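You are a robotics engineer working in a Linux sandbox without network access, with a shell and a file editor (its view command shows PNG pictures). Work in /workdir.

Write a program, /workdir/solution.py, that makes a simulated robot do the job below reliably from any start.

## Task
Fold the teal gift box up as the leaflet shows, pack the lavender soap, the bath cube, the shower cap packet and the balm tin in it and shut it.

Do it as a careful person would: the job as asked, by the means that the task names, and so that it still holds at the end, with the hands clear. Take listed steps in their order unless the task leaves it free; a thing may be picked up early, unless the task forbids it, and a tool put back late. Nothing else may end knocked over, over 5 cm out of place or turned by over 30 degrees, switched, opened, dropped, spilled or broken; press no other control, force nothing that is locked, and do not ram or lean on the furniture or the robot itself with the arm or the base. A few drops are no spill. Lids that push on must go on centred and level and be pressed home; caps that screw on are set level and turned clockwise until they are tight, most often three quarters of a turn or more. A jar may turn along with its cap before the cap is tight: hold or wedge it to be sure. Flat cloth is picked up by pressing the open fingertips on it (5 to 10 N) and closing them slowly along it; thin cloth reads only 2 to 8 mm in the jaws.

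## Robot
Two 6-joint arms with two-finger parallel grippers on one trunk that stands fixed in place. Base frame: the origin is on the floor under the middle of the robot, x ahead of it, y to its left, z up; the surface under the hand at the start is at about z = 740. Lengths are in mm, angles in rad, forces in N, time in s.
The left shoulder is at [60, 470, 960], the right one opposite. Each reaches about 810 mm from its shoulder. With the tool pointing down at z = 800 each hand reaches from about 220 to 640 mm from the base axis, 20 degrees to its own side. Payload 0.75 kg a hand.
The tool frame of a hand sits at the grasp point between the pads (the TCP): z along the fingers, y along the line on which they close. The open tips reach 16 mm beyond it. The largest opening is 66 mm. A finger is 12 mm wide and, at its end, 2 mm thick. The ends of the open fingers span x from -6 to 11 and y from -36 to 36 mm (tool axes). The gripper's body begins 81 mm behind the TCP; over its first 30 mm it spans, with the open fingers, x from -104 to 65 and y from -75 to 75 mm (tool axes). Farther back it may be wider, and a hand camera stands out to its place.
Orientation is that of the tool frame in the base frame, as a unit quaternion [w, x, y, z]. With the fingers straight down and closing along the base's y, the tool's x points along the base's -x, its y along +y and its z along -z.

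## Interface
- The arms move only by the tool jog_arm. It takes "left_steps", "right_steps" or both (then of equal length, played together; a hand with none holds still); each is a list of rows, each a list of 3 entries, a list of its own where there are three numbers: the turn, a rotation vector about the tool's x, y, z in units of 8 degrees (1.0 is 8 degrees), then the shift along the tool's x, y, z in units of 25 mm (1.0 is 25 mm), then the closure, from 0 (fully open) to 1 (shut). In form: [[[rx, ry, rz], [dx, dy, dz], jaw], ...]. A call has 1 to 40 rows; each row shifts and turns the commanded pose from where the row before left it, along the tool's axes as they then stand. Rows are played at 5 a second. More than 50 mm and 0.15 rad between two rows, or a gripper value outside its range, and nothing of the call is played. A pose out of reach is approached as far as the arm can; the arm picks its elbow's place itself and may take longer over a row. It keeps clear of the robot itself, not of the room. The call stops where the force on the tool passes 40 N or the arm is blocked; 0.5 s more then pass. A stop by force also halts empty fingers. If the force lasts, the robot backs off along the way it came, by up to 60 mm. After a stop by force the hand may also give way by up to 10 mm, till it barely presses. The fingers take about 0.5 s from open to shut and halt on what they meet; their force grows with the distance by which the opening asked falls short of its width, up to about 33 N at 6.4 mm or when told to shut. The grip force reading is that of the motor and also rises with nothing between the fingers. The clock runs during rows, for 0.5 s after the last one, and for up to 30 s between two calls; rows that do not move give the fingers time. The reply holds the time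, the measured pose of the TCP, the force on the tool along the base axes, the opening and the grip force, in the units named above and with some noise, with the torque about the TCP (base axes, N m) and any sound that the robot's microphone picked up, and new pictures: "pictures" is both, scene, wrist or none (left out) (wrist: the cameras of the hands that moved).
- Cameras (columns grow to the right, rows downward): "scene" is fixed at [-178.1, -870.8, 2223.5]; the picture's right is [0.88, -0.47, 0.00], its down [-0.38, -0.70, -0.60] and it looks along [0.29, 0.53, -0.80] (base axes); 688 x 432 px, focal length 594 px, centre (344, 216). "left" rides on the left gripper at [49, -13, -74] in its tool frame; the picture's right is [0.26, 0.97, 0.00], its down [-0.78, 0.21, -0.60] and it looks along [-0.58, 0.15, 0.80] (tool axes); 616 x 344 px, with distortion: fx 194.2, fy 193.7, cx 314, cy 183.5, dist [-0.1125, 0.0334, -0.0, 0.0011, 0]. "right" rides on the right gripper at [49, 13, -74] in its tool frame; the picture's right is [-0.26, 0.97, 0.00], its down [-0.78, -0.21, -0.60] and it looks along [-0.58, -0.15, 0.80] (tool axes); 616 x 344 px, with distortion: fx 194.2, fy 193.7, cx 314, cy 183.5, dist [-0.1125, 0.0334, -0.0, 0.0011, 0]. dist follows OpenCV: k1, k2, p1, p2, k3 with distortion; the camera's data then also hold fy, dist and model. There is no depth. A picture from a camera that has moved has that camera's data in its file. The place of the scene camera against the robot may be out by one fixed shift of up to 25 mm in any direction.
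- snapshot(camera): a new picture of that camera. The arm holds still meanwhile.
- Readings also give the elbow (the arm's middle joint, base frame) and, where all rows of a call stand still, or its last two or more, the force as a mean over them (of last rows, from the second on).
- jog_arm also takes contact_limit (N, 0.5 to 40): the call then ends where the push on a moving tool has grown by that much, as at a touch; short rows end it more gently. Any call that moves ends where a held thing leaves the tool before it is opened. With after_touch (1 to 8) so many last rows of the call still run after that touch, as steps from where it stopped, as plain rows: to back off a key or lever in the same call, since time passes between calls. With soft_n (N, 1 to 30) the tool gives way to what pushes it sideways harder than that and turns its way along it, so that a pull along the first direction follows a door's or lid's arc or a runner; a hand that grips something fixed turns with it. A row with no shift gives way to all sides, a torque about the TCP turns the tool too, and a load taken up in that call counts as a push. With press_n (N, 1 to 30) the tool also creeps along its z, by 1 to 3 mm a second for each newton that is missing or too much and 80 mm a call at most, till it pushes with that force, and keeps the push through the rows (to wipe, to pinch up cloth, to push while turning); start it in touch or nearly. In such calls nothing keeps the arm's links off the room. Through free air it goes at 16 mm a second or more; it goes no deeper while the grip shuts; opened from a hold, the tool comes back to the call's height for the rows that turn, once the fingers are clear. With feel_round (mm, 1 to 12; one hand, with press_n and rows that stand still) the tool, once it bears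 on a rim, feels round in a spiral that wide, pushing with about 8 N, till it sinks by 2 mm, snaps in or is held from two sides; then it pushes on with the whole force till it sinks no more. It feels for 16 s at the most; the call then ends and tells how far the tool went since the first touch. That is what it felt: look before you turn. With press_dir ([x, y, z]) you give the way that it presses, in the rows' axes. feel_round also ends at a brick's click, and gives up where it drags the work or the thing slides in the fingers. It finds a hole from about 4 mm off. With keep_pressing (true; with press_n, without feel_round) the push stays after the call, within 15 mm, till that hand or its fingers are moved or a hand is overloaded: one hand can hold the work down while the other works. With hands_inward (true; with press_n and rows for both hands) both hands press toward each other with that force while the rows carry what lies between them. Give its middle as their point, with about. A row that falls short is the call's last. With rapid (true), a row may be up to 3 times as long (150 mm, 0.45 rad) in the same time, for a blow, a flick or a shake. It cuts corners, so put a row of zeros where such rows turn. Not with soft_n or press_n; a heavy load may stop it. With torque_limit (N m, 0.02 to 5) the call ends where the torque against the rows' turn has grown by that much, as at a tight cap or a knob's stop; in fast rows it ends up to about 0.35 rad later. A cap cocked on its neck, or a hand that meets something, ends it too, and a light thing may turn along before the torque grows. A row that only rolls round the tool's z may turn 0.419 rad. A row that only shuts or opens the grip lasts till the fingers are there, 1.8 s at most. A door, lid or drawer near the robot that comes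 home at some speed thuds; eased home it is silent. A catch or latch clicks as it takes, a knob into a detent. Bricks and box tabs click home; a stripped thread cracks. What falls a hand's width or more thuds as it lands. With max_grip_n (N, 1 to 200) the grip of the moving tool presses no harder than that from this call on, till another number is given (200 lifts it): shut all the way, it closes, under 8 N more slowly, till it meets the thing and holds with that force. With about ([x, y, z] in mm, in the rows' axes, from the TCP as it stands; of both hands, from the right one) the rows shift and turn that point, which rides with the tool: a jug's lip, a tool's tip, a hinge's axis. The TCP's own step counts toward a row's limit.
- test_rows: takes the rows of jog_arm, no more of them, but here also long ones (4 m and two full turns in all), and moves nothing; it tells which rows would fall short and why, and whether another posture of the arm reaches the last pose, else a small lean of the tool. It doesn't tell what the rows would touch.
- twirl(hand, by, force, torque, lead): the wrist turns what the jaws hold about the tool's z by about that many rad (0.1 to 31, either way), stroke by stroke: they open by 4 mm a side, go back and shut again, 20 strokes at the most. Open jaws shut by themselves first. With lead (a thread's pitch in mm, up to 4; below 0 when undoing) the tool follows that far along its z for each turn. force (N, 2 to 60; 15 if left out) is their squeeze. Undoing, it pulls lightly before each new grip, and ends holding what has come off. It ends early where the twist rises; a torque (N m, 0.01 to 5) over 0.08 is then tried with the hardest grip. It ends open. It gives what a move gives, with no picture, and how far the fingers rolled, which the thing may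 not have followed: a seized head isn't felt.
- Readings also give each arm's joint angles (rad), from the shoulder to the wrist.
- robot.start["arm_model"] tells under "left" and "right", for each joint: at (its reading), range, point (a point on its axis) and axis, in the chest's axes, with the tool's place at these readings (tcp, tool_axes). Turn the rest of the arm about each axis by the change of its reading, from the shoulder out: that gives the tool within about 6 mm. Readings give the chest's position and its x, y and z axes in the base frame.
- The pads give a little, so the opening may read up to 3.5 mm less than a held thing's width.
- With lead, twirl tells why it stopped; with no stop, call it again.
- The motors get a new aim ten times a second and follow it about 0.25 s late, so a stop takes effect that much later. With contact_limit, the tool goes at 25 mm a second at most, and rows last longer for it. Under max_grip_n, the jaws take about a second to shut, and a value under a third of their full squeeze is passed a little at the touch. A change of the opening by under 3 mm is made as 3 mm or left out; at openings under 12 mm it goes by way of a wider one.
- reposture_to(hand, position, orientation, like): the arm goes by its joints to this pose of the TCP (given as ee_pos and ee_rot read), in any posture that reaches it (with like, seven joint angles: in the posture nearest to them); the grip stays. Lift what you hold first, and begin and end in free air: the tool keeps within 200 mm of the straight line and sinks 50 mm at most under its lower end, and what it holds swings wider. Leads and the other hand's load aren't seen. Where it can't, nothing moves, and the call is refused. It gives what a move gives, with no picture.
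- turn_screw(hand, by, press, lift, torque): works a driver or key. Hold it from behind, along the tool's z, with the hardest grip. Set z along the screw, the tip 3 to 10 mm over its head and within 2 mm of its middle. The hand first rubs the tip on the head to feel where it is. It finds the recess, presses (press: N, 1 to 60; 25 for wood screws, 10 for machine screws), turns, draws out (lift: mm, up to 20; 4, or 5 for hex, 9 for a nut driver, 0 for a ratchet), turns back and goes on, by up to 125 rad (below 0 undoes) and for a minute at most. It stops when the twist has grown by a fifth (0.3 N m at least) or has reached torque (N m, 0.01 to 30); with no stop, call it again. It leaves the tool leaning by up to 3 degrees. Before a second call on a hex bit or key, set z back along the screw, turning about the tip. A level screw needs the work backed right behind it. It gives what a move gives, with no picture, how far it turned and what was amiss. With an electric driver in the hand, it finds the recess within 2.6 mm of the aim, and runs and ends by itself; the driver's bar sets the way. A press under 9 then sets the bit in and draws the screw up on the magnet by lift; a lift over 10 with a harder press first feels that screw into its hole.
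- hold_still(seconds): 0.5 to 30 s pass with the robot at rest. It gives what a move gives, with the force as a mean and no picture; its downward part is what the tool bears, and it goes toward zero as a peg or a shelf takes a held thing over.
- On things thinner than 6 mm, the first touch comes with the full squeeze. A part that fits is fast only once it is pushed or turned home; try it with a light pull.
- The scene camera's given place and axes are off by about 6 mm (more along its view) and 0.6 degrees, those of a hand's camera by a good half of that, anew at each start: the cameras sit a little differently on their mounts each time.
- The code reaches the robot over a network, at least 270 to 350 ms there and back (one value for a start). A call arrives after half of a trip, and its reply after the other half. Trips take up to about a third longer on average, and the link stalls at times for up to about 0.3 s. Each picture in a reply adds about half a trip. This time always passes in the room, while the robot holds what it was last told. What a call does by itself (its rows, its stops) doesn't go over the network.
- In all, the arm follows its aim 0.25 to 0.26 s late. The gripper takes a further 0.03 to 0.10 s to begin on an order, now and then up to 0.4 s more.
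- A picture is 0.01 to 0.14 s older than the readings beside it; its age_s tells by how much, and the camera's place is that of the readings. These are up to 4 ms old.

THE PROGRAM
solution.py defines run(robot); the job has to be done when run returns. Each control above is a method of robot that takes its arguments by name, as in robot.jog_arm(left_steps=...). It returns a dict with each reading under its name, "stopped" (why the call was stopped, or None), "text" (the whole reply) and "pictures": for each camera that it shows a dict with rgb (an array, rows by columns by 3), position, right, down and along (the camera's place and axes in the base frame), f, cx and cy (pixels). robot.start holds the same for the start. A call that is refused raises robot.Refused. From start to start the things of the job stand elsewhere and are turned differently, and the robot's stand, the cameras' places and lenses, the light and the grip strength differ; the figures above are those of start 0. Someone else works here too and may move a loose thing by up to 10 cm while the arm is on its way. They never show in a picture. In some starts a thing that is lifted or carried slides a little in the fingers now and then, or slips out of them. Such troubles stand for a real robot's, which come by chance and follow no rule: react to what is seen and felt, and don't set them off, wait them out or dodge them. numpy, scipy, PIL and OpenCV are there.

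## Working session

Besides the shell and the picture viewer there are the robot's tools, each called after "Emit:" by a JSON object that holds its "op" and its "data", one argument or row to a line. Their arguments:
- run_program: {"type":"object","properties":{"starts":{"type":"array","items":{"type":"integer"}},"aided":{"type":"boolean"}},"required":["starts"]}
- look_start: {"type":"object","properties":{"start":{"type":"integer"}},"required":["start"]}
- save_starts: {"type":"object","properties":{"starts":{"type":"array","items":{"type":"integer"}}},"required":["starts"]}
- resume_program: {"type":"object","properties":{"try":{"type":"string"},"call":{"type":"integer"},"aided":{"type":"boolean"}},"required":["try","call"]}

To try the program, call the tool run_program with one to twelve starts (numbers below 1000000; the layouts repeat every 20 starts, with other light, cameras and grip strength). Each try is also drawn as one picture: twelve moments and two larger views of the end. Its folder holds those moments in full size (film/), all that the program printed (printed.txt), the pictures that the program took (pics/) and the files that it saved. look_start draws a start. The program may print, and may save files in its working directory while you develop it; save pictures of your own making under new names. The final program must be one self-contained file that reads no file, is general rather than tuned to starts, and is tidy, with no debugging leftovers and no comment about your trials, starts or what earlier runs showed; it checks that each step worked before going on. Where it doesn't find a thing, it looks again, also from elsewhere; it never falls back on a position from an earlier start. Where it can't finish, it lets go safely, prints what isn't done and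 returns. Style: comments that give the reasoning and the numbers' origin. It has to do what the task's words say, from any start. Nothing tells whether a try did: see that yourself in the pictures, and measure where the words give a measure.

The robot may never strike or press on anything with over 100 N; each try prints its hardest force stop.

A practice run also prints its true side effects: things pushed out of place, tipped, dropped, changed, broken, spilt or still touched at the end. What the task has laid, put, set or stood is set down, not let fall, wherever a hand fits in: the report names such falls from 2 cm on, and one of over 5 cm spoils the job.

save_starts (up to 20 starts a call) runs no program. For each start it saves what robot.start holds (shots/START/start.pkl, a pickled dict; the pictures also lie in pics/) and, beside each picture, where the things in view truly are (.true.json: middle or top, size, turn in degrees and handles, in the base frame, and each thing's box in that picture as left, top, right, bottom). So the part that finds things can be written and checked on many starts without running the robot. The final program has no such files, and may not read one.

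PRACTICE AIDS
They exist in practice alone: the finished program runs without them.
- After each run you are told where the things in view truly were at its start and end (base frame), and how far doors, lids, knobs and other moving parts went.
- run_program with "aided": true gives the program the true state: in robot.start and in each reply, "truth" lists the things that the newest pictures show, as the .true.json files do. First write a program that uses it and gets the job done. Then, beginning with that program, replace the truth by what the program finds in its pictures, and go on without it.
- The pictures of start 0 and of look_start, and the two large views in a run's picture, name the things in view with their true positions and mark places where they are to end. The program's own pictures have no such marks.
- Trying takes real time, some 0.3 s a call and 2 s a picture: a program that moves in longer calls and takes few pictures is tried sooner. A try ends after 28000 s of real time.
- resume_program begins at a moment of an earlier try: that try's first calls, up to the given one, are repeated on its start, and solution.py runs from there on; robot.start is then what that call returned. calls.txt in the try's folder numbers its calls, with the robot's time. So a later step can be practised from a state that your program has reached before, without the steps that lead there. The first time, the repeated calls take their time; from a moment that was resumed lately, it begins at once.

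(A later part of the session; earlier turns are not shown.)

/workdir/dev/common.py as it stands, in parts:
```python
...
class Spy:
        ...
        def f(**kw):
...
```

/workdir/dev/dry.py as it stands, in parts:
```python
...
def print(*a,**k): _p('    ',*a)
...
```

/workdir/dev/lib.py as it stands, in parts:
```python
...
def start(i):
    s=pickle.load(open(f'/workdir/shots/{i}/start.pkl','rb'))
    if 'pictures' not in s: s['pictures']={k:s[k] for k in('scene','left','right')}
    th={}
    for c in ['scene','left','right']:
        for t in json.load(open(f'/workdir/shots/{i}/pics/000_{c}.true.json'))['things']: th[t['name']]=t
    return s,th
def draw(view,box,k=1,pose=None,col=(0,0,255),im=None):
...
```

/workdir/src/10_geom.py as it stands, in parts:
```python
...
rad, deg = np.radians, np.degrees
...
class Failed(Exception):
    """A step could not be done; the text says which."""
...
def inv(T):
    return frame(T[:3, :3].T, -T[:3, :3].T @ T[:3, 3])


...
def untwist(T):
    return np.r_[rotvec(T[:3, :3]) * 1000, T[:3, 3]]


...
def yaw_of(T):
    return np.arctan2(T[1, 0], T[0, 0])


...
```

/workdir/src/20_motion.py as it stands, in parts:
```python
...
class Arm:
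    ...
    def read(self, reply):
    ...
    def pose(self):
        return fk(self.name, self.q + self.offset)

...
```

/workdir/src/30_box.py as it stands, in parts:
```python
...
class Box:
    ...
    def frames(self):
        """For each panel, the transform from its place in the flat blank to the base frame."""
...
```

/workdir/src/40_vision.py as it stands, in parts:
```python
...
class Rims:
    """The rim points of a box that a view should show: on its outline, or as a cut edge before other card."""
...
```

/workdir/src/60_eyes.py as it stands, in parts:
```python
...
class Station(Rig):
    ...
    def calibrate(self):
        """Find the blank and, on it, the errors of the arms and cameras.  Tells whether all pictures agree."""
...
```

Emit:
{"op": "run_program", "data": {
  "starts": [0,12,7,4,6,15],
  "aided": true
}}

```text
start 0: the program ran to its end; ended at 2418 s after 631 calls; force stops 0; side effects: none; picture: runs/046_start0/film.png
truly, at the start (base frame, mm): teal gift box middle [371.0, 22.0, 741.0], turned -149.0 degrees; lavender soap middle [511.0, 389.0, 751.0], turned -59.0 degrees; teal gift box inside top [371.0, 21.0, 742.0], turned -149.0 degrees; bath cube middle [369.0, -318.0, 752.0], turned 39.0 degrees; shower cap packet middle [520.0, -380.0, 749.0], turned -158.0 degrees; balm tin middle [269.0, 344.0, 750.0], turned 25.0 degrees; teal gift box left front ear middle [421.0, 176.0, 741.0], turned to -0.0 degrees (shut 90.0, open 0.0); teal gift box wall top middle [302.0, 138.0, 741.0], turned to -0.0 degrees (shut 90.0, open 0.0); teal gift box front wall middle [317.0, 113.0, 741.0], turned to -0.0 degrees (shut 90.0, open 0.0); teal gift box inner wall middle [288.0, 162.0, 741.0], turned to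 -0.0 degrees (shut 90.0, open 0.0); teal gift box right back ear middle [320.0, -130.0, 741.0], turned to 0.0 degrees (shut 90.0, open 0.0); teal gift box left side middle [476.0, 85.0, 741.0], turned to 0.0 degrees (shut 90.0, open 0.0); teal gift box back wall middle [425.0, -68.0, 741.0], turned to -0.0 degrees (shut 90.0, open 0.0); teal gift box right side middle [266.0, -40.0, 741.0], turned to 0.0 degrees (shut 90.0, open 0.0); teal gift box right lid wing middle [382.0, -217.0, 741.0], turned to 0.0 degrees (shut 90.0, open 0.0); teal gift box lid middle [477.0, -156.0, 741.0], turned to 0.0 degrees (shut 90.0, open 0.0)
truly, at the end (base frame, mm): teal gift box middle [395.0, 46.0, 741.0], turned 178.0 degrees; lavender soap middle [511.0, 389.0, 751.0], turned -59.0 degrees; teal gift box inside top [395.0, 45.0, 742.0], turned 178.0 degrees; bath cube middle [415.0, -508.0, 752.0], turned 1.0 degrees; shower cap packet middle [543.0, -446.0, 749.0], turned -179.0 degrees; balm tin middle [269.0, 344.0, 750.0], turned 25.0 degrees; teal gift box lid flap middle [383.0, -225.0, 859.0], turned to 5.1 degrees (shut 90.0, open 0.0); teal gift box right lid wing middle [286.0, -131.0, 827.0], turned to 64.1 degrees (shut 90.0, open 0.0); teal gift box lid middle [387.0, -141.0, 809.0], turned to -5.8 degrees (shut 90.0, open 0.0); teal gift box wall top middle [398.0, 124.0, 793.0], turned to 84.5 degrees (shut 90.0, open 0.0); teal gift box left lid wing middle [475.0, -139.0, 828.0], turned to 101.8 degrees (shut 90.0, open 0.0); teal gift box front wall middle [398.0, 126.0, 767.0], turned to 89.5 degrees (shut 90.0, open 0.0); teal gift box inner wall middle [398.0, 121.0, 768.0], turned to 94.7 degrees (shut 90.0, open 0.0); teal gift box right side middle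 [299.0, 51.0, 767.0], turned to 89.0 degrees (shut 90.0, open 0.0); teal gift box back wall middle [391.0, -54.0, 756.0], turned to 35.5 degrees (shut 90.0, open 0.0); teal gift box right back ear middle [323.0, -27.0, 767.0], turned to 91.0 degrees (shut 90.0, open 0.0)
truly, parts that move: teal gift box left front ear turns from 90 (shut) to 0 (open) degrees: -0 at the start, -20.9 to 146.1 on the way, 89.6 at the end; teal gift box wall top turns from 90 (shut) to 0 (open) degrees: -0 at the start, -0.2 to 88.8 on the way, 84.5 at the end; teal gift box front wall turns from 90 (shut) to 0 (open) degrees: -0 at the start, -0.2 to 90.5 on the way, 89.5 at the end; teal gift box inner wall turns from 90 (shut) to 0 (open) degrees: -0 at the start, -0 to 126.5 on the way, 94.7 at the end; teal gift box right back ear turns from 90 (shut) to 0 (open) degrees: 0 at the start, -34.9 to 154.6 on the way, 91 at the end; teal gift box left side turns from 90 (shut) to 0 (open) degrees: 0 at the start, 0 to 146.7 on the way, 89 at the end; teal gift box back wall turns from 90 (shut) to 0 (open) degrees: -0 at the start, -2.1 to 90.5 on the way, 35.5 at the end; teal gift box right side turns from 90 (shut) to 0 (open) degrees: 0 at the start, 0 to 151.5 on the way, 89 at the end
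NOT DONE the wings are not in

start 12: the program ran to its end; ended at 1816 s after 503 calls; force stops 0; side effects: none; picture: runs/046_start12/film.png
truly, at the start (base frame, mm): teal gift box middle [460.0, -18.0, 741.0], turned -173.0 degrees; lavender soap middle [474.0, 337.0, 751.0], turned -93.0 degrees; teal gift box inside top [460.0, -19.0, 742.0], turned -173.0 degrees; bath cube middle [647.0, -354.0, 752.0], turned -13.0 degrees; shower cap packet middle [572.0, -274.0, 751.0], turned -90.0 degrees; balm tin middle [388.0, 340.0, 750.0], turned 11.0 degrees; teal gift box inner wall middle [441.0, 143.0, 741.0], turned to -0.0 degrees (shut 90.0, open 0.0); teal gift box wall top middle [445.0, 116.0, 741.0], turned to -0.0 degrees (shut 90.0, open 0.0); teal gift box front wall middle [448.0, 88.0, 741.0], turned to -0.0 degrees (shut 90.0, open 0.0); teal gift box right front ear middle [327.0, 74.0, 741.0], turned to -0.0 degrees (shut 90.0, open 0.0); teal gift box right side middle [339.0, -32.0, 741.0], turned to -0.0 degrees (shut 90.0, open 0.0); teal gift box right back ear middle [352.0, -136.0, 741.0], turned to 0.0 degrees (shut 90.0, open 0.0); teal gift box left front ear middle [569.0, 103.0, 741.0], turned to -0.0 degrees (shut 90.0, open 0.0); teal gift box right lid wing middle [373.0, -241.0, 741.0], turned to 0.0 degrees (shut 90.0, open 0.0); teal gift box left side middle [582.0, -3.0, 741.0], turned to 0.0 degrees (shut 90.0, open 0.0); teal gift box back wall middle [473.0, -122.0, 741.0], turned to -0.0 degrees (shut 90.0, open 0.0)
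truly, at the end (base frame, mm): teal gift box wall top middle [395.0, 136.0, 793.0], turned to 83.4 degrees (shut 90.0, open 0.0); teal gift box front wall middle [395.0, 138.0, 767.0], turned to 89.5 degrees (shut 90.0, open 0.0); teal gift box inner wall middle [395.0, 133.0, 768.0], turned to 95.7 degrees (shut 90.0, open 0.0); teal gift box right lid wing middle [307.0, 56.0, 774.0], turned to 103.1 degrees (shut 90.0, open 0.0); teal gift box right side middle [299.0, 58.0, 767.0], turned to 89.3 degrees (shut 90.0, open 0.0); teal gift box lid middle [395.0, 53.0, 794.0], turned to 91.3 degrees (shut 90.0, open 0.0); teal gift box back wall middle [396.0, -22.0, 767.0], turned to 87.8 degrees (shut 90.0, open 0.0)
truly, parts that move: teal gift box inner wall turns from 90 (shut) to 0 (open) degrees: -0 at the start, -0.1 to 134.7 on the way, 95.7 at the end; teal gift box wall top turns from 90 (shut) to 0 (open) degrees: -0 at the start, -0 to 87.4 on the way, 83.4 at the end; teal gift box front wall turns from 90 (shut) to 0 (open) degrees: -0 at the start, -0.2 to 90.5 on the way, 89.5 at the end; teal gift box right front ear turns from 90 (shut) to 0 (open) degrees: -0 at the start, -23.4 to 147.7 on the way, 89.6 at the end; teal gift box right side turns from 90 (shut) to 0 (open) degrees: -0 at the start, -0 to 147.6 on the way, 89.3 at the end; teal gift box right back ear turns from 90 (shut) to 0 (open) degrees: 0 at the start, -23.3 to 155.4 on the way, 91.6 at the end; teal gift box left front ear turns from 90 (shut) to 0 (open) degrees: -0 at the start, -27.7 to 147.4 on the way, 89.6 at the end; teal gift box right lid wing turns from 90 (shut) to 0 (open) degrees: 0 at the start, 0 to 172 on the way, 103.1 at the end
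done

start 7: the program crashed; ended at 76 s after 28 calls; force stops 0; side effects: none; picture: runs/046_start7/film.png
truly, at the start (base frame, mm): teal gift box middle [369.0, -27.0, 741.0], turned -26.0 degrees; lavender soap middle [599.0, 450.0, 751.0], turned -21.0 degrees; teal gift box inside top [369.0, -26.0, 742.0], turned -26.0 degrees; bath cube middle [643.0, -429.0, 752.0], turned 26.0 degrees; shower cap packet middle [400.0, -311.0, 749.0], turned 67.0 degrees; balm tin middle [314.0, 382.0, 750.0], turned -141.0 degrees; teal gift box left lid wing middle [360.0, 212.0, 741.0], turned to 0.0 degrees (shut 90.0, open 0.0); teal gift box lid middle [460.0, 160.0, 741.0], turned to 0.0 degrees (shut 90.0, open 0.0); teal gift box lid flap middle [503.0, 248.0, 741.0], turned to 0.0 degrees (shut 90.0, open 0.0); teal gift box left back ear middle [305.0, 121.0, 741.0], turned to 0.0 degrees (shut 90.0, open 0.0); teal gift box back wall middle [415.0, 68.0, 741.0], turned to -0.0 degrees (shut 90.0, open 0.0); teal gift box right lid wing middle [563.0, 113.0, 741.0], turned to 0.0 degrees (shut 90.0, open 0.0); teal gift box inner wall middle [298.0, -173.0, 741.0], turned to -0.0 degrees (shut 90.0, open 0.0); teal gift box wall top middle [310.0, -148.0, 741.0], turned to -0.0 degrees (shut 90.0, open 0.0); teal gift box front wall middle [322.0, -122.0, 741.0], turned to -0.0 degrees (shut 90.0, open 0.0); teal gift box left side middle [259.0, 26.0, 741.0], turned to 0.0 degrees (shut 90.0, open 0.0)
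truly, at the end (base frame, mm): teal gift box middle [369.0, -27.0, 741.0], turned -26.0 degrees; lavender soap middle [599.0, 450.0, 751.0], turned -21.0 degrees; teal gift box inside top [369.0, -26.0, 742.0], turned -26.0 degrees; bath cube middle [643.0, -429.0, 752.0], turned 26.0 degrees; shower cap packet middle [400.0, -311.0, 749.0], turned 67.0 degrees; balm tin middle [314.0, 382.0, 750.0], turned -141.0 degrees; teal gift box left lid wing middle [360.0, 212.0, 741.0], turned to 0.0 degrees (shut 90.0, open 0.0); teal gift box left back ear middle [305.0, 121.0, 741.0], turned to 0.0 degrees (shut 90.0, open 0.0); teal gift box lid flap middle [503.0, 248.0, 741.0], turned to 0.0 degrees (shut 90.0, open 0.0); teal gift box lid middle [460.0, 160.0, 741.0], turned to 0.0 degrees (shut 90.0, open 0.0); teal gift box back wall middle [415.0, 68.0, 741.0], turned to -0.0 degrees (shut 90.0, open 0.0); teal gift box right front ear middle [431.0, -176.0, 741.0], turned to -0.0 degrees (shut 90.0, open 0.0); teal gift box left side middle [259.0, 26.0, 741.0], turned to 0.0 degrees (shut 90.0, open 0.0); teal gift box right lid wing middle [563.0, 113.0, 741.0], turned to 0.0 degrees (shut 90.0, open 0.0); teal gift box inner wall middle [298.0, -173.0, 741.0], turned to -0.0 degrees (shut 90.0, open 0.0); teal gift box wall top middle [310.0, -148.0, 741.0], turned to -0.0 degrees (shut 90.0, open 0.0)
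truly, parts that move: teal gift box left lid wing turns from 90 (shut) to 0 (open) degrees: 0 at the start, 0 to 0 on the way, 0 at the end; teal gift box lid turns from 90 (shut) to 0 (open) degrees: 0 at the start, 0 to 0 on the way, 0 at the end; teal gift box lid flap turns from 90 (shut) to 0 (open) degrees: 0 at the start, 0 to 0 on the way, 0 at the end; teal gift box left back ear turns from 90 (shut) to 0 (open) degrees: 0 at the start, 0 to 0 on the way, 0 at the end; teal gift box back wall turns from 90 (shut) to 0 (open) degrees: -0 at the start, -0 to -0 on the way, -0 at the end; teal gift box right lid wing turns from 90 (shut) to 0 (open) degrees: 0 at the start, 0 to 0 on the way, 0 at the end; teal gift box inner wall turns from 90 (shut) to 0 (open) degrees: -0 at the start, -0 to -0 on the way, -0 at the end; teal gift box wall top turns from 90 (shut) to 0 (open) degrees: -0 at the start, -0 to -0 on the way, -0 at the end
Trying again: the right hand cannot reach [386. -53. 862.]
Trying again: the right hand cannot reach [ 308. -304.  956.]
Trying again: the right hand cannot reach [ 308. -304.  956.]
Trying again: the right hand cannot reach [ 308. -304.  956.]
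Trying again: the right hand cannot reach [ 308. -304.  956.]
Trying again: the right hand cannot reach [ 308. -304.  956.]
NOT DONE the blank is not found
Traceback (most recent call last):
  File "solution.py", line 1881, in run
    def run(robot): steps(robot)
                    ~~~~~^^^^^^^
  File "solution.py", line 1875, in steps
    if not S.finish(stage,creases): print('NOT DONE',lack); tr('NOT DONE',lack); S.let_go(); return
                                                                                 ~~~~~~~~^^
  File "solution.py", line 1867, in let_go
    def let_go(S): tr('   MISHAP',S.robot.n); Job.let_go(S)
                                              ~~~~~~~~~~^^^
  File "solution.py", line 1789, in let_go
    move()
    ~~~~^^
  File "solution.py", line 1787, in <lambda>
    for move in (lambda: self.play(path.by(-path.end[0][:3, 2] * 30), max_grip_n=200), lambda: self.park(arm)):
                                                                                               ~~~~~~~~~^^^^^
  File "solution.py", line 1030, in park
    self.go_over(arm, rest_pose(arm.name), OPEN)
    ~~~~~~~~~~~~^^^^^^^^^^^^^^^^^^^^^^^^^^^^^^^^
  File "solution.py", line 1022, in go_over
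    path, _ = self.route(arm, T, opening)
              ~~~~~~~~~~^^^^^^^^^^^^^^^^^
  File "solution.py", line 1004, in route
    obstacles, best, most = self.obstacles(), None, -np.inf
                            ~~~~~~~~~~~~~~^^
  File "solution.py", line 977, in obstacles
    return np.vstack(points + [carried(self.box.frames(), RIM_PANEL, RIM_POINT)])
                                       ^^^^^^^^^^^^^^^
AttributeError: 'NoneType' object has no attribute 'frames'

start 4: the program crashed; ended at 80 s after 32 calls; force stops 0; side effects: none; picture: runs/046_start4/film.png
truly, at the start (base frame, mm): teal gift box middle [348.0, -30.0, 741.0], turned -155.0 degrees; lavender soap middle [408.0, 293.0, 751.0], turned -60.0 degrees; teal gift box inside top [348.0, -31.0, 742.0], turned -155.0 degrees; bath cube middle [229.0, -271.0, 752.0], turned -79.0 degrees; shower cap packet middle [476.0, -436.0, 749.0], turned 6.0 degrees; balm tin middle [285.0, 288.0, 750.0], turned 125.0 degrees; teal gift box wall top middle [291.0, 92.0, 741.0], turned to -0.0 degrees (shut 90.0, open 0.0); teal gift box inner wall middle [279.0, 117.0, 741.0], turned to -0.0 degrees (shut 90.0, open 0.0); teal gift box front wall middle [303.0, 66.0, 741.0], turned to -0.0 degrees (shut 90.0, open 0.0); teal gift box left front ear middle [413.0, 118.0, 741.0], turned to -0.0 degrees (shut 90.0, open 0.0); teal gift box lid middle [436.0, -218.0, 741.0], turned to 0.0 degrees (shut 90.0, open 0.0); teal gift box back wall middle [393.0, -125.0, 741.0], turned to -0.0 degrees (shut 90.0, open 0.0); teal gift box right lid wing middle [335.0, -269.0, 741.0], turned to 0.0 degrees (shut 90.0, open 0.0); teal gift box right back ear middle [282.0, -176.0, 741.0],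 turned to 0.0 degrees (shut 90.0, open 0.0); teal gift box left side middle [458.0, 22.0, 741.0], turned to 0.0 degrees (shut 90.0, open 0.0); teal gift box lid flap middle [477.0, -307.0, 741.0], turned to 0.0 degrees (shut 90.0, open 0.0)
truly, at the end (base frame, mm): teal gift box middle [348.0, -30.0, 741.0], turned -155.0 degrees; lavender soap middle [408.0, 293.0, 751.0], turned -60.0 degrees; teal gift box inside top [348.0, -31.0, 742.0], turned -155.0 degrees; bath cube middle [229.0, -271.0, 752.0], turned -79.0 degrees; shower cap packet middle [476.0, -436.0, 749.0], turned 6.0 degrees; balm tin middle [285.0, 288.0, 750.0], turned 125.0 degrees; teal gift box inner wall middle [279.0, 117.0, 741.0], turned to -0.0 degrees (shut 90.0, open 0.0); teal gift box lid flap middle [477.0, -307.0, 741.0], turned to 0.0 degrees (shut 90.0, open 0.0); teal gift box wall top middle [291.0, 92.0, 741.0], turned to -0.0 degrees (shut 90.0, open 0.0); teal gift box left front ear middle [413.0, 118.0, 741.0], turned to -0.0 degrees (shut 90.0, open 0.0); teal gift box right lid wing middle [335.0, -269.0, 741.0], turned to 0.0 degrees (shut 90.0, open 0.0); teal gift box front wall middle [303.0, 66.0, 741.0], turned to -0.0 degrees (shut 90.0, open 0.0); teal gift box lid middle [436.0, -218.0, 741.0], turned to 0.0 degrees (shut 90.0, open 0.0); teal gift box left lid wing middle [540.0, -173.0, 741.0], turned to 0.0 degrees (shut 90.0, open 0.0); teal gift box right front ear middle [192.0, 15.0, 741.0], turned to -0.0 degrees (shut 90.0, open 0.0); teal gift box right back ear middle [282.0, -176.0, 741.0], turned to 0.0 degrees (shut 90.0, open 0.0)
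truly, parts that move: teal gift box wall top turns from 90 (shut) to 0 (open) degrees: -0 at the start, -0 to -0 on the way, -0 at the end; teal gift box inner wall turns from 90 (shut) to 0 (open) degrees: -0 at the start, -0 to -0 on the way, -0 at the end; teal gift box front wall turns from 90 (shut) to 0 (open) degrees: -0 at the start, -0 to -0 on the way, -0 at the end; teal gift box left front ear turns from 90 (shut) to 0 (open) degrees: -0 at the start, -0 to -0 on the way, -0 at the end; teal gift box lid turns from 90 (shut) to 0 (open) degrees: 0 at the start, 0 to 0 on the way, 0 at the end; teal gift box back wall turns from 90 (shut) to 0 (open) degrees: -0 at the start, -0 to -0 on the way, -0 at the end; teal gift box right lid wing turns from 90 (shut) to 0 (open) degrees: 0 at the start, 0 to 0 on the way, 0 at the end; teal gift box right back ear turns from 90 (shut) to 0 (open) degrees: 0 at the start, 0 to 0 on the way, 0 at the end
Trying again: the right hand cannot reach [ 386. -247.  891.]
Trying again: the right hand cannot reach [ 290. -330.  960.]
Trying again: the right hand cannot reach [ 290. -330.  960.]
Trying again: the right hand cannot reach [ 290. -330.  960.]
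Trying again: the right hand cannot reach [ 290. -330.  960.]
Trying again: the right hand cannot reach [ 290. -330.  960.]
NOT DONE the blank is not found
Traceback (most recent call last):
  File "solution.py", line 1881, in run
    def run(robot): steps(robot)
                    ~~~~~^^^^^^^
  File "solution.py", line 1875, in steps
    if not S.finish(stage,creases): print('NOT DONE',lack); tr('NOT DONE',lack); S.let_go(); return
                                                                                 ~~~~~~~~^^
  File "solution.py", line 1867, in let_go
    def let_go(S): tr('   MISHAP',S.robot.n); Job.let_go(S)
                                              ~~~~~~~~~~^^^
  File "solution.py", line 1789, in let_go
    move()
    ~~~~^^
  File "solution.py", line 1787, in <lambda>
    for move in (lambda: self.play(path.by(-path.end[0][:3, 2] * 30), max_grip_n=200), lambda: self.park(arm)):
                                                                                               ~~~~~~~~~^^^^^
  File "solution.py", line 1030, in park
    self.go_over(arm, rest_pose(arm.name), OPEN)
    ~~~~~~~~~~~~^^^^^^^^^^^^^^^^^^^^^^^^^^^^^^^^
  File "solution.py", line 1022, in go_over
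    path, _ = self.route(arm, T, opening)
              ~~~~~~~~~~^^^^^^^^^^^^^^^^^
  File "solution.py", line 1004, in route
    obstacles, best, most = self.obstacles(), None, -np.inf
                            ~~~~~~~~~~~~~~^^
  File "solution.py", line 977, in obstacles
    return np.vstack(points + [carried(self.box.frames(), RIM_PANEL, RIM_POINT)])
                                       ^^^^^^^^^^^^^^^
AttributeError: 'NoneType' object has no attribute 'frames'

start 6: the program ran to its end; ended at 2325 s after 656 calls; force stops 0; side effects: none; picture: runs/046_start6/film.png
truly, at the start (base frame, mm): teal gift box middle [438.0, 40.0, 741.0], turned 154.0 degrees; lavender soap middle [570.0, 424.0, 751.0], turned 150.0 degrees; teal gift box inside top [438.0, 39.0, 742.0], turned 154.0 degrees; bath cube middle [426.0, -335.0, 752.0], turned 83.0 degrees; shower cap packet middle [689.0, -149.0, 749.0], turned 41.0 degrees; balm tin middle [380.0, 306.0, 750.0], turned -169.0 degrees; teal gift box lid middle [348.0, -147.0, 741.0], turned to 0.0 degrees (shut 90.0, open 0.0); teal gift box left lid wing middle [448.0, -199.0, 741.0], turned to 0.0 degrees (shut 90.0, open 0.0); teal gift box right front ear middle [375.0, 189.0, 741.0], turned to -0.0 degrees (shut 90.0, open 0.0); teal gift box back wall middle [392.0, -55.0, 741.0], turned to -0.0 degrees (shut 90.0, open 0.0); teal gift box left back ear middle [502.0, -107.0, 741.0], turned to 0.0 degrees (shut 90.0, open 0.0); teal gift box lid flap middle [305.0, -235.0, 741.0], turned to 0.0 degrees (shut 90.0, open 0.0); teal gift box right side middle [328.0, 93.0, 741.0], turned to 0.0 degrees (shut 90.0, open 0.0); teal gift box front wall middle [484.0, 135.0, 741.0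], turned to -0.0 degrees (shut 90.0, open 0.0); teal gift box wall top middle [497.0, 161.0, 741.0], turned to -0.0 degrees (shut 90.0, open 0.0); teal gift box right lid wing middle [245.0, -101.0, 741.0], turned to 0.0 degrees (shut 90.0, open 0.0)
truly, at the end (base frame, mm): teal gift box wall top middle [383.0, 132.0, 793.0], turned to 83.1 degrees (shut 90.0, open 0.0); teal gift box front wall middle [382.0, 134.0, 767.0], turned to 89.5 degrees (shut 90.0, open 0.0); teal gift box lid flap middle [383.0, 125.0, 776.0], turned to 89.3 degrees (shut 90.0, open 0.0); teal gift box lid middle [391.0, 49.0, 795.0], turned to 90.3 degrees (shut 90.0, open 0.0); teal gift box right side middle [295.0, 45.0, 767.0], turned to 89.7 degrees (shut 90.0, open 0.0); teal gift box back wall middle [398.0, -26.0, 767.0], turned to 87.8 degrees (shut 90.0, open 0.0); teal gift box left side middle [486.0, 64.0, 767.0], turned to 89.5 degrees (shut 90.0, open 0.0)
truly, parts that move: teal gift box lid turns from 90 (shut) to 0 (open) degrees: 0 at the start, -3.1 to 90.3 on the way, 90.3 at the end; teal gift box left lid wing turns from 90 (shut) to 0 (open) degrees: 0 at the start, 0 to 172 on the way, 103 at the end; teal gift box right front ear turns from 90 (shut) to 0 (open) degrees: -0 at the start, -29.9 to 146.1 on the way, 89.6 at the end; teal gift box back wall turns from 90 (shut) to 0 (open) degrees: -0 at the start, -2.2 to 90.5 on the way, 87.8 at the end; teal gift box left back ear turns from 90 (shut) to 0 (open) degrees: 0 at the start, -20 to 155.6 on the way, 92 at the end; teal gift box lid flap turns from 90 (shut) to 0 (open) degrees: 0 at the start, -1.6 to 135.5 on the way, 89.3 at the end; teal gift box right side turns from 90 (shut) to 0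 (open) degrees: 0 at the start, 0 to 150.9 on the way, 89.7 at the end; teal gift box front wall turns from 90 (shut) to 0 (open) degrees: -0 at the start, -0.2 to 90.5 on the way, 89.5 at the end
Trying again: the blank would not slide
Trying again: the blank would not slide
done

start 15: the program ran to its end; ended at 1832 s after 505 calls; force stops 0; side effects: none; picture: runs/046_start15/film.png
truly, at the start (base frame, mm): teal gift box middle [403.0, -57.0, 741.0], turned -173.0 degrees; lavender soap middle [367.0, 276.0, 751.0], turned -95.0 degrees; teal gift box inside top [404.0, -59.0, 742.0], turned -173.0 degrees; bath cube middle [627.0, -447.0, 752.0], turned -82.0 degrees; shower cap packet middle [630.0, -360.0, 749.0], turned -128.0 degrees; balm tin middle [493.0, 416.0, 750.0], turned -75.0 degrees; teal gift box lid middle [430.0, -263.0, 741.0], turned to 0.0 degrees (shut 90.0, open 0.0); teal gift box back wall middle [417.0, -162.0, 741.0], turned to -0.0 degrees (shut 90.0, open 0.0); teal gift box right lid wing middle [319.0, -282.0, 741.0], turned to 0.0 degrees (shut 90.0, open 0.0); teal gift box right back ear middle [296.0, -177.0, 741.0], turned to 0.0 degrees (shut 90.0, open 0.0); teal gift box lid flap middle [443.0, -361.0, 741.0], turned to 0.0 degrees (shut 90.0, open 0.0); teal gift box left lid wing middle [543.0, -253.0, 741.0], turned to 0.0 degrees (shut 90.0, open 0.0); teal gift box inner wall middle [383.0, 103.0, 741.0], turned to -0.0 degrees (shut 90.0, open 0.0); teal gift box left back ear middle [538.0, -146.0, 741.0], turned to 0.0 degrees (shut 90.0, open 0.0); teal gift box wall top middle [386.0, 75.0, 741.0], turned to -0.0 degrees (shut 90.0, open 0.0); teal gift box right side middle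 [282.0, -73.0, 741.0], turned to 0.0 degrees (shut 90.0, open 0.0)
truly, at the end (base frame, mm): teal gift box wall top middle [386.0, 131.0, 793.0], turned to 84.0 degrees (shut 90.0, open 0.0); teal gift box front wall middle [386.0, 133.0, 767.0], turned to 89.5 degrees (shut 90.0, open 0.0); teal gift box lid flap middle [386.0, 124.0, 773.0], turned to 88.5 degrees (shut 90.0, open 0.0); teal gift box lid middle [389.0, 48.0, 794.0], turned to 91.3 degrees (shut 90.0, open 0.0); teal gift box right side middle [293.0, 49.0, 767.0], turned to 89.7 degrees (shut 90.0, open 0.0); teal gift box back wall middle [393.0, -27.0, 767.0], turned to 87.9 degrees (shut 90.0, open 0.0); teal gift box left side middle [485.0, 57.0, 767.0], turned to 89.4 degrees (shut 90.0, open 0.0)
truly, parts that move: teal gift box lid turns from 90 (shut) to 0 (open) degrees: 0 at the start, -2 to 91.3 on the way, 91.3 at the end; teal gift box back wall turns from 90 (shut) to 0 (open) degrees: -0 at the start, -2.1 to 90.5 on the way, 87.9 at the end; teal gift box right lid wing turns from 90 (shut) to 0 (open) degrees: 0 at the start, 0 to 172 on the way, 103.2 at the end; teal gift box right back ear turns from 90 (shut) to 0 (open) degrees: 0 at the start, -45.8 to 156.6 on the way, 92.3 at the end; teal gift box lid flap turns from 90 (shut) to 0 (open) degrees: 0 at the start, -9 to 135 on the way, 88.5 at the end; teal gift box left lid wing turns from 90 (shut) to 0 (open) degrees: 0 at the start, -0.5 to 172 on the way, 102.7 at the end; teal gift box inner wall turns from 90 (shut) to 0 (open) degrees: -0 at the start, -0 to 137.8 on the way, 95.2 at the end; teal gift box left back ear turns from 90 (shut) to 0 (open) degrees: 0 at the start, -22.4 to 153.9 on the way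, 90.9 at the end
done
```

```bash
cd /workdir; sed -n '/mark inner/,$p' runs/046_start0/trace.txt | cut -c1-130 | head -24; echo; cat runs/046_start7/trace.txt runs/046_start4/trace.txt; sed -n '/mark clear/,/mark sideF/p' runs/046_start6/trace.txt | cut -c1-100
```

```text
== mark inner call 334 t 1168.8
[358]#36 v4 395,46,180 flap:-0
[372]#37 v3 394,47,180 flap:-1
[386]#38 v3 394,48,180 flap:-1
[404]#39 v4 395,47,180 flap:-0
[416]#40 v3 394,48,180 flap:2
[432]#41 v4 395,48,180 flap:22
[441]#42 v3 395,48,-180 back:39 lid:-2 flap:26
== mark back call 442 t 1512.0
[451]#43 v3 394,51,180 wing-:64 back:37 lid:-2 flap:7(!11)
[461]#44 v3 394,47,178 wing-:103 back:35 lid:-1 flap:10
== mark wingF call 462 t 1608.2
[471]#45 v3 392,45,178 wing+:65 back:37 lid:-3 flap:4
[482]#46 v4 392,45,178 wing+:65 back:38 lid:-3 flap:5
[493]#47 v4 394,48,178 wing+:64 back:37 lid:-2 flap:3(!5)
[504]#48 v4 394,47,178 wing+:65 back:37 lid:-3 flap:2(!5)
[513]#49 v3 395,49,178 wing+:64 back:37 lid:-3 flap:0(!5)
[524]#50 v4 395,48,178 wing+:65 back:37 lid:-4 flap:3
[535]#51 v4 395,48,178 wing+:65 back:37 lid:-4 flap:2(!5)
[547]#52 v4 395,48,178 wing+:66 back:38 lid:-6 flap:6
[556]#53 v3 396,49,178 wing+:64 back:37 lid:-4 flap:1(!5)
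[567]#54 v4 395,47,178 wing+:65 back:38 lid:-6 flap:5
[578]#55 v4 395,48,177 wing+:65 back:37 lid:-4 flap:3(!5)
[589]#56 v4 394,48,177 wing+:65 back:37 lid:-4 flap:3

NOT DONE the blank is not found
   MISHAP 27
NOT DONE the blank is not found
   MISHAP 31
== mark clear call 84 t 254.8
[92]#13 v2 432,35,162 !off [3.1 0.4] tilt 0 
[101]#14 v2 429,37,164 
[110]#15 v2 422,38,166 
[119]#16 v2 419,41,167 
[128]#17 v2 417,42,169 
   MISHAP 128
[134]#18 v2 417,42,168 !off [3.1 1. ] tilt 0 side-:0
[141]#19 v2 414,42,170 
[150]#20 v2 411,43,171 
[159]#21 v2 407,45,172 
[168]#22 v2 405,45,173 !off [3.1 0.8] tilt 0 
[177]#23 v2 403,45,174 
   MISHAP 177
[183]#24 v2 403,46,174 !off [3.4 0.7] tilt 0 side-:0
[190]#25 v2 401,46,174 
[199]#26 v2 399,46,175 !off [3.3 0.2] tilt 0 
[208]#27 v2 397,47,175 
[217]#28 v2 396,47,176 
[230]#29 v3 396,51,176 !off [3.1 0.7] tilt 0 side-:4
[242]#30 v3 390,54,179 !off [3.1 0.7] tilt 0 side-:15
[254]#31 v4 388,52,180 !off [3.2 0. ] tilt 0 side-:88 ear_f-:-7 ear_b-:-10
== mark sideF call 255 t 820.6
```

```bash
cd /workdir; for s in 12 6 15 0; do echo "--- $s"; sed -n '/mark clear/,$p' runs/046_start$s/trace.txt | grep -v "spot\|== mark" | sed 's/ !off \[[^]]*\] tilt 0//' | grep "(!\|SOUND\|STOP\|REACH\|MISH\|tilt\|lid:[4-9]" | cut -c1-120 | head -14; done
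```

```text
--- 12
[149]#23 v3 383,52,-176 side-:90 ear_f-:-10(!-13) ear_b-:-13
   SOUND 307 click, click
   STOP 384 stopped in row 21 (right hand): the held thing left the tool; the commanded pose is now the measured one
[481]#58 v3 393,51,-180 lid:50 back:92 flap:65(!68)
[501]#59 v5 393,56,-179 lid:88(!91) back:89 flap:83(!88)
--- 6
   MISHAP 128
   MISHAP 177
   SOUND 441 click, click
[508]#52 v4 392,56,-179 wing-:64 back:37 lid:0 flap:10(!13)
[543]#56 v2 393,54,179 flap:81 back:20 lid:-4(!-1)
[642]#72 v4 393,54,-174 lid:47 back:92 flap:81
[655]#73 v2 394,55,-173 lid:91 back:86 flap:88
--- 15
[301]#32 v2 386,52,180 inner:71(!68) front:34
   SOUND 315 click, click
[380]#38 v3 387,60,180 wing-:64 back:35 lid:2(!-0) flap:13(!16)
[491]#55 v3 388,59,-177 lid:50 back:90 flap:80
[504]#56 v2 384,60,-177 lid:88(!91) back:89 flap:88
--- 0
[135]#19 v4 386,49,-173 side-:88 ear_f-:-6(!-8) ear_b-:-8
[192]#24 v2 425,46,178 side+:90 ear_f+:-3(!-17) ear_b+:-17
[204]#25 v3 399,56,179 ear_f+:-3(!-17)
[217]#26 v3 398,52,180 ear_f-:86 side-:88 ear_f+:-3(!-17)
[311]#34 v3 393,47,180 inner:69(!66) front:34
   STOP 319 stopped in row 13 (left hand): the held thing left the tool; the commanded pose is now the measured one
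   SOUND 328 click, click
[451]#43 v3 394,51,180 wing-:64 back:37 lid:-2 flap:7(!11)
[493]#47 v4 394,48,178 wing+:64 back:37 lid:-2 flap:3(!5)
[504]#48 v4 394,47,178 wing+:65 back:37 lid:-3 flap:2(!5)
[513]#49 v3 395,49,178 wing+:64 back:37 lid:-3 flap:0(!5)
[535]#51 v4 395,48,178 wing+:65 back:37 lid:-4 flap:2(!5)
[556]#53 v3 396,49,178 wing+:64 back:37 lid:-4 flap:1(!5)
[578]#55 v4 395,48,177 wing+:65 back:37 lid:-4 flap:3(!5)
```

```bash
cd /workdir; ls runs/046_start7/pics | head -40 | tr '\n' ' '; cat > dev/t29.py <<'E'
# replay the calibration from a run's pictures
exec(open('/workdir/dev/lib.py').read())
def load(f):
    d=json.load(open(f[:-4]+'.json')); d['rgb']=cv2.imread(f)[...,::-1].copy(); return d
run=sys.argv[1]; st=int(run.split('start')[1]); s0,th=start(st%20)
files=sorted(f for f in glob.glob(run+'/pics/*.png'))
print([f.split('/')[-1] for f in files[:24]]); print(json.load(open(files[3][:-4]+'.json')))
E
python3 dev/t29.py runs/046_start7
```

```text
000_left.json 000_left.png 000_right.json 000_right.png 000_scene.json 000_scene.png 001_left.json 001_left.png 002_right.json 002_right.png 007_scene.json 007_scene.png 008_left.json 008_left.png 009_right.json 009_right.png 012_left.json 012_left.png 014_left.json 014_left.png 017_left.json 017_left.png 020_left.json 020_left.png 023_left.json 023_left.png 026_left.json 026_left.png 029_left.json 029_left.png 033_right.json 033_right.png 037_right.json 037_right.png ['000_left.png', '000_right.png', '000_scene.png', '001_left.png', '002_right.png', '007_scene.png', '008_left.png', '009_right.png', '012_left.png', '014_left.png', '017_left.png', '020_left.png', '023_left.png', '026_left.png', '029_left.png', '033_right.png', '037_right.png']
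{'position': [344.3, 198.2, 1042.4], 'right': [-0.2568, 0.9665, 0.0063], 'down': [0.781, 0.2037, 0.5903], 'along': [0.5692, 0.1565, -0.8071], 'f': 194.2, 'cx': 314.0, 'cy': 183.5, 'fy': 193.7, 'dist': [-0.1125, 0.0334, -0.0, 0.0011, 0], 'model': 'radial', 'age_s': 0.026}
```

```bash
cd /workdir; cat > dev/t29.py <<'E'
# replay the calibration from a run's pictures
exec(open('/workdir/dev/lib.py').read())
def load(f):
    d=json.load(open(f[:-4]+'.json')); d['rgb']=cv2.imread(f)[...,::-1].copy(); return d
for run in sys.argv[1:]:
    st=int(run.split('start')[1]); s0,th=start(st%20)
    files=[f for f in sorted(glob.glob(run+'/pics/*.png')) if '/000_' not in f]
    class Fake: start=s0
    class J(Job):
        def picture(S,c):
            if not files or c not in files[0]: raise Failed('out of pictures')
            return load(files.pop(0))
        def play(S,*p,**k): pass
        def regain_aim(S,a): pass
    _sc=solve_calibration; _lc=locate_camera; ims=[]
    def solve_calibration(shots,blank):
        f,b,m=_sc(shots,blank); print('  ',shots[-1][0],deg(f[shots[-1][0]][0]),b[:2,3],'%.1f'%deg(yaw_of(b)),m); return f,b,m
    def locate_camera(view,box,r):
        o=_lc(view,box,r); print(view.name,'start',box.pose[:2,3],'%.0f'%deg(yaw_of(box.pose)),'count',o[2],'of',len(Rims(view,box.frames(),o[0]).uv),untwist(inv(view.pose)@o[0]).round(),end=''); ims.append(draw(view,box,pose=o[0])[:344,:616]); return o
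    S=J(Fake)
    try: print(S.calibrate())
    except Failed as e: print(e)
    solve_calibration,locate_camera=_sc,_lc
    cv2.imwrite('tmp/v%d.png'%st,np.hstack(ims[7:9]))
E
python3 dev/t29.py runs/046_start7 runs/046_start4; python3 -c "
import cv2,numpy as np
cv2.imwrite('/workdir/tmp/v.png',np.vstack([cv2.imread('/workdir/tmp/v%d.png'%i) for i in (7,4)]))"
```

```text
left start [456.  52.] 162 count 72 of 162 [-51.  75.   5. -11. -19.  10.]   left [ 0.1  3.5 -1.2  2.1  3.7 -5.2] [456.3  65.5] 161.9 [0.6]
left start [456.3  65.5] 162 count 80 of 161 [ 60. -47.  -4.   3.  14.   0.]   left [ 1.6  1.6 -2.2 -1.5  1.5  2.4] [452.   65.9] 157.6 [5.4 3.6]
left start [452.   65.9] 158 count 52 of 136 [101.  16. -60.  29. -21.   7.]left start [452.   65.9] 158 count 48 of 216 [-26.  73. -57. -53. -44. -20.]left start [452.   65.9] 158 count 31 of 206 [-53. 142. 273. -85. -47. -17.]left start [452.   65.9] 158 count 67 of 195 [ -82. -102.   80.   22.  -19.  -87.]   left [ 0.9 -1.7 -0.4 -3.1  2.8  3.1] [410.7  63.2] 159.1 [ 3.6  2.6 13.9]
left start [410.7  63.2] 159 count 44 of 164 [-270. -102. -206.   42.  -51.   53.]right start [380. -20.] -24 count 178 of 237 [  9.  15.  30. -12.  10.   2.]   right [  42.5   36.   -60.7   98.  -164.6   93.6] [286.2 -42.4] 144.6 [6.6 4.8 7.8 0.4]
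right start [286.2 -42.4] 145 count 0 of 277 [0. 0. 0. 0. 0. 0.]out of pictures
left start [340. -32.] -156 count 91 of 137 [-18. -15.  -4.   6.  -5.  10.]   left [ 0.3  0.4 -0.1  1.2 -0.7  0.1] [355.9 -26.6] -155.4 [0.]
left start [355.9 -26.6] -155 count 173 of 220 [2. 3. 1. 0. 0. 1.]   left [ 0.2  0.3 -0.1  1.2 -0.5  0.1] [353.8 -25.9] -155.6 [0.3 0.3]
left start [353.8 -25.9] -156 count 138 of 170 [  3. -25. -19.   4.   3.  -0.]   left [-0.2 -0.   0.   1.1 -1.3 -0.7] [352.5 -27.9] -154.8 [0.5 0.3 0.4]
left start [352.5 -27.9] -155 count 152 of 243 [ 1. -0. -1. -0.  1.  0.]   left [-0.1  0.  -0.   1.1 -1.2 -0.7] [353.7 -27.3] -154.7 [0.4 0.2 0.7 0.3]
left start [353.7 -27.3] -155 count 199 of 292 [1. 0. 1. 0. 0. 0.]   left [-0.   0.  -0.   1.1 -1.2 -0.7] [354.1 -27. ] -154.6 [0.4 0.2 0.7 0.5 0.4]
left start [354.1 -27. ] -155 count 137 of 214 [-0.  1.  0. -1. -0.  0.]   left [-0.   0.   0.   1.1 -1.2 -0.7] [354.4 -26.8] -154.6 [0.5 0.2 0.8 0.3 0.6 0.5]
left start [354.4 -26.8] -155 count 165 of 178 [ 3. 34. 27.  5. -0. -1.]   left [ 0.   0.3 -0.3  1.1 -1.1 -0.6] [355.  -27.3] -154.7 [ 1.3  1.2  2.1  1.6  1.3  2.4 26.1]
right start [ 388. -100.] 27 count 65 of 189 [ 19.  53. -54.   8.  -4.  48.]   right [  49.2   30.9  -55.6   99.2 -175.2   85.9] [265.5 -70.8] -164.5 [ 1.4  1.3  2.   1.6  1.2  2.6 26.   2.8]
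right start [265.5 -70.8] -165 count 0 of 289 [0. 0. 0. 0. 0. 0.]right start [265.5 -70.8] -165 count 0 of 237 [0. 0. 0. 0. 0. 0.]right start [265.5 -70.8] -165 count 0 of 202 [0. 0. 0. 0. 0. 0.]out of pictures
```

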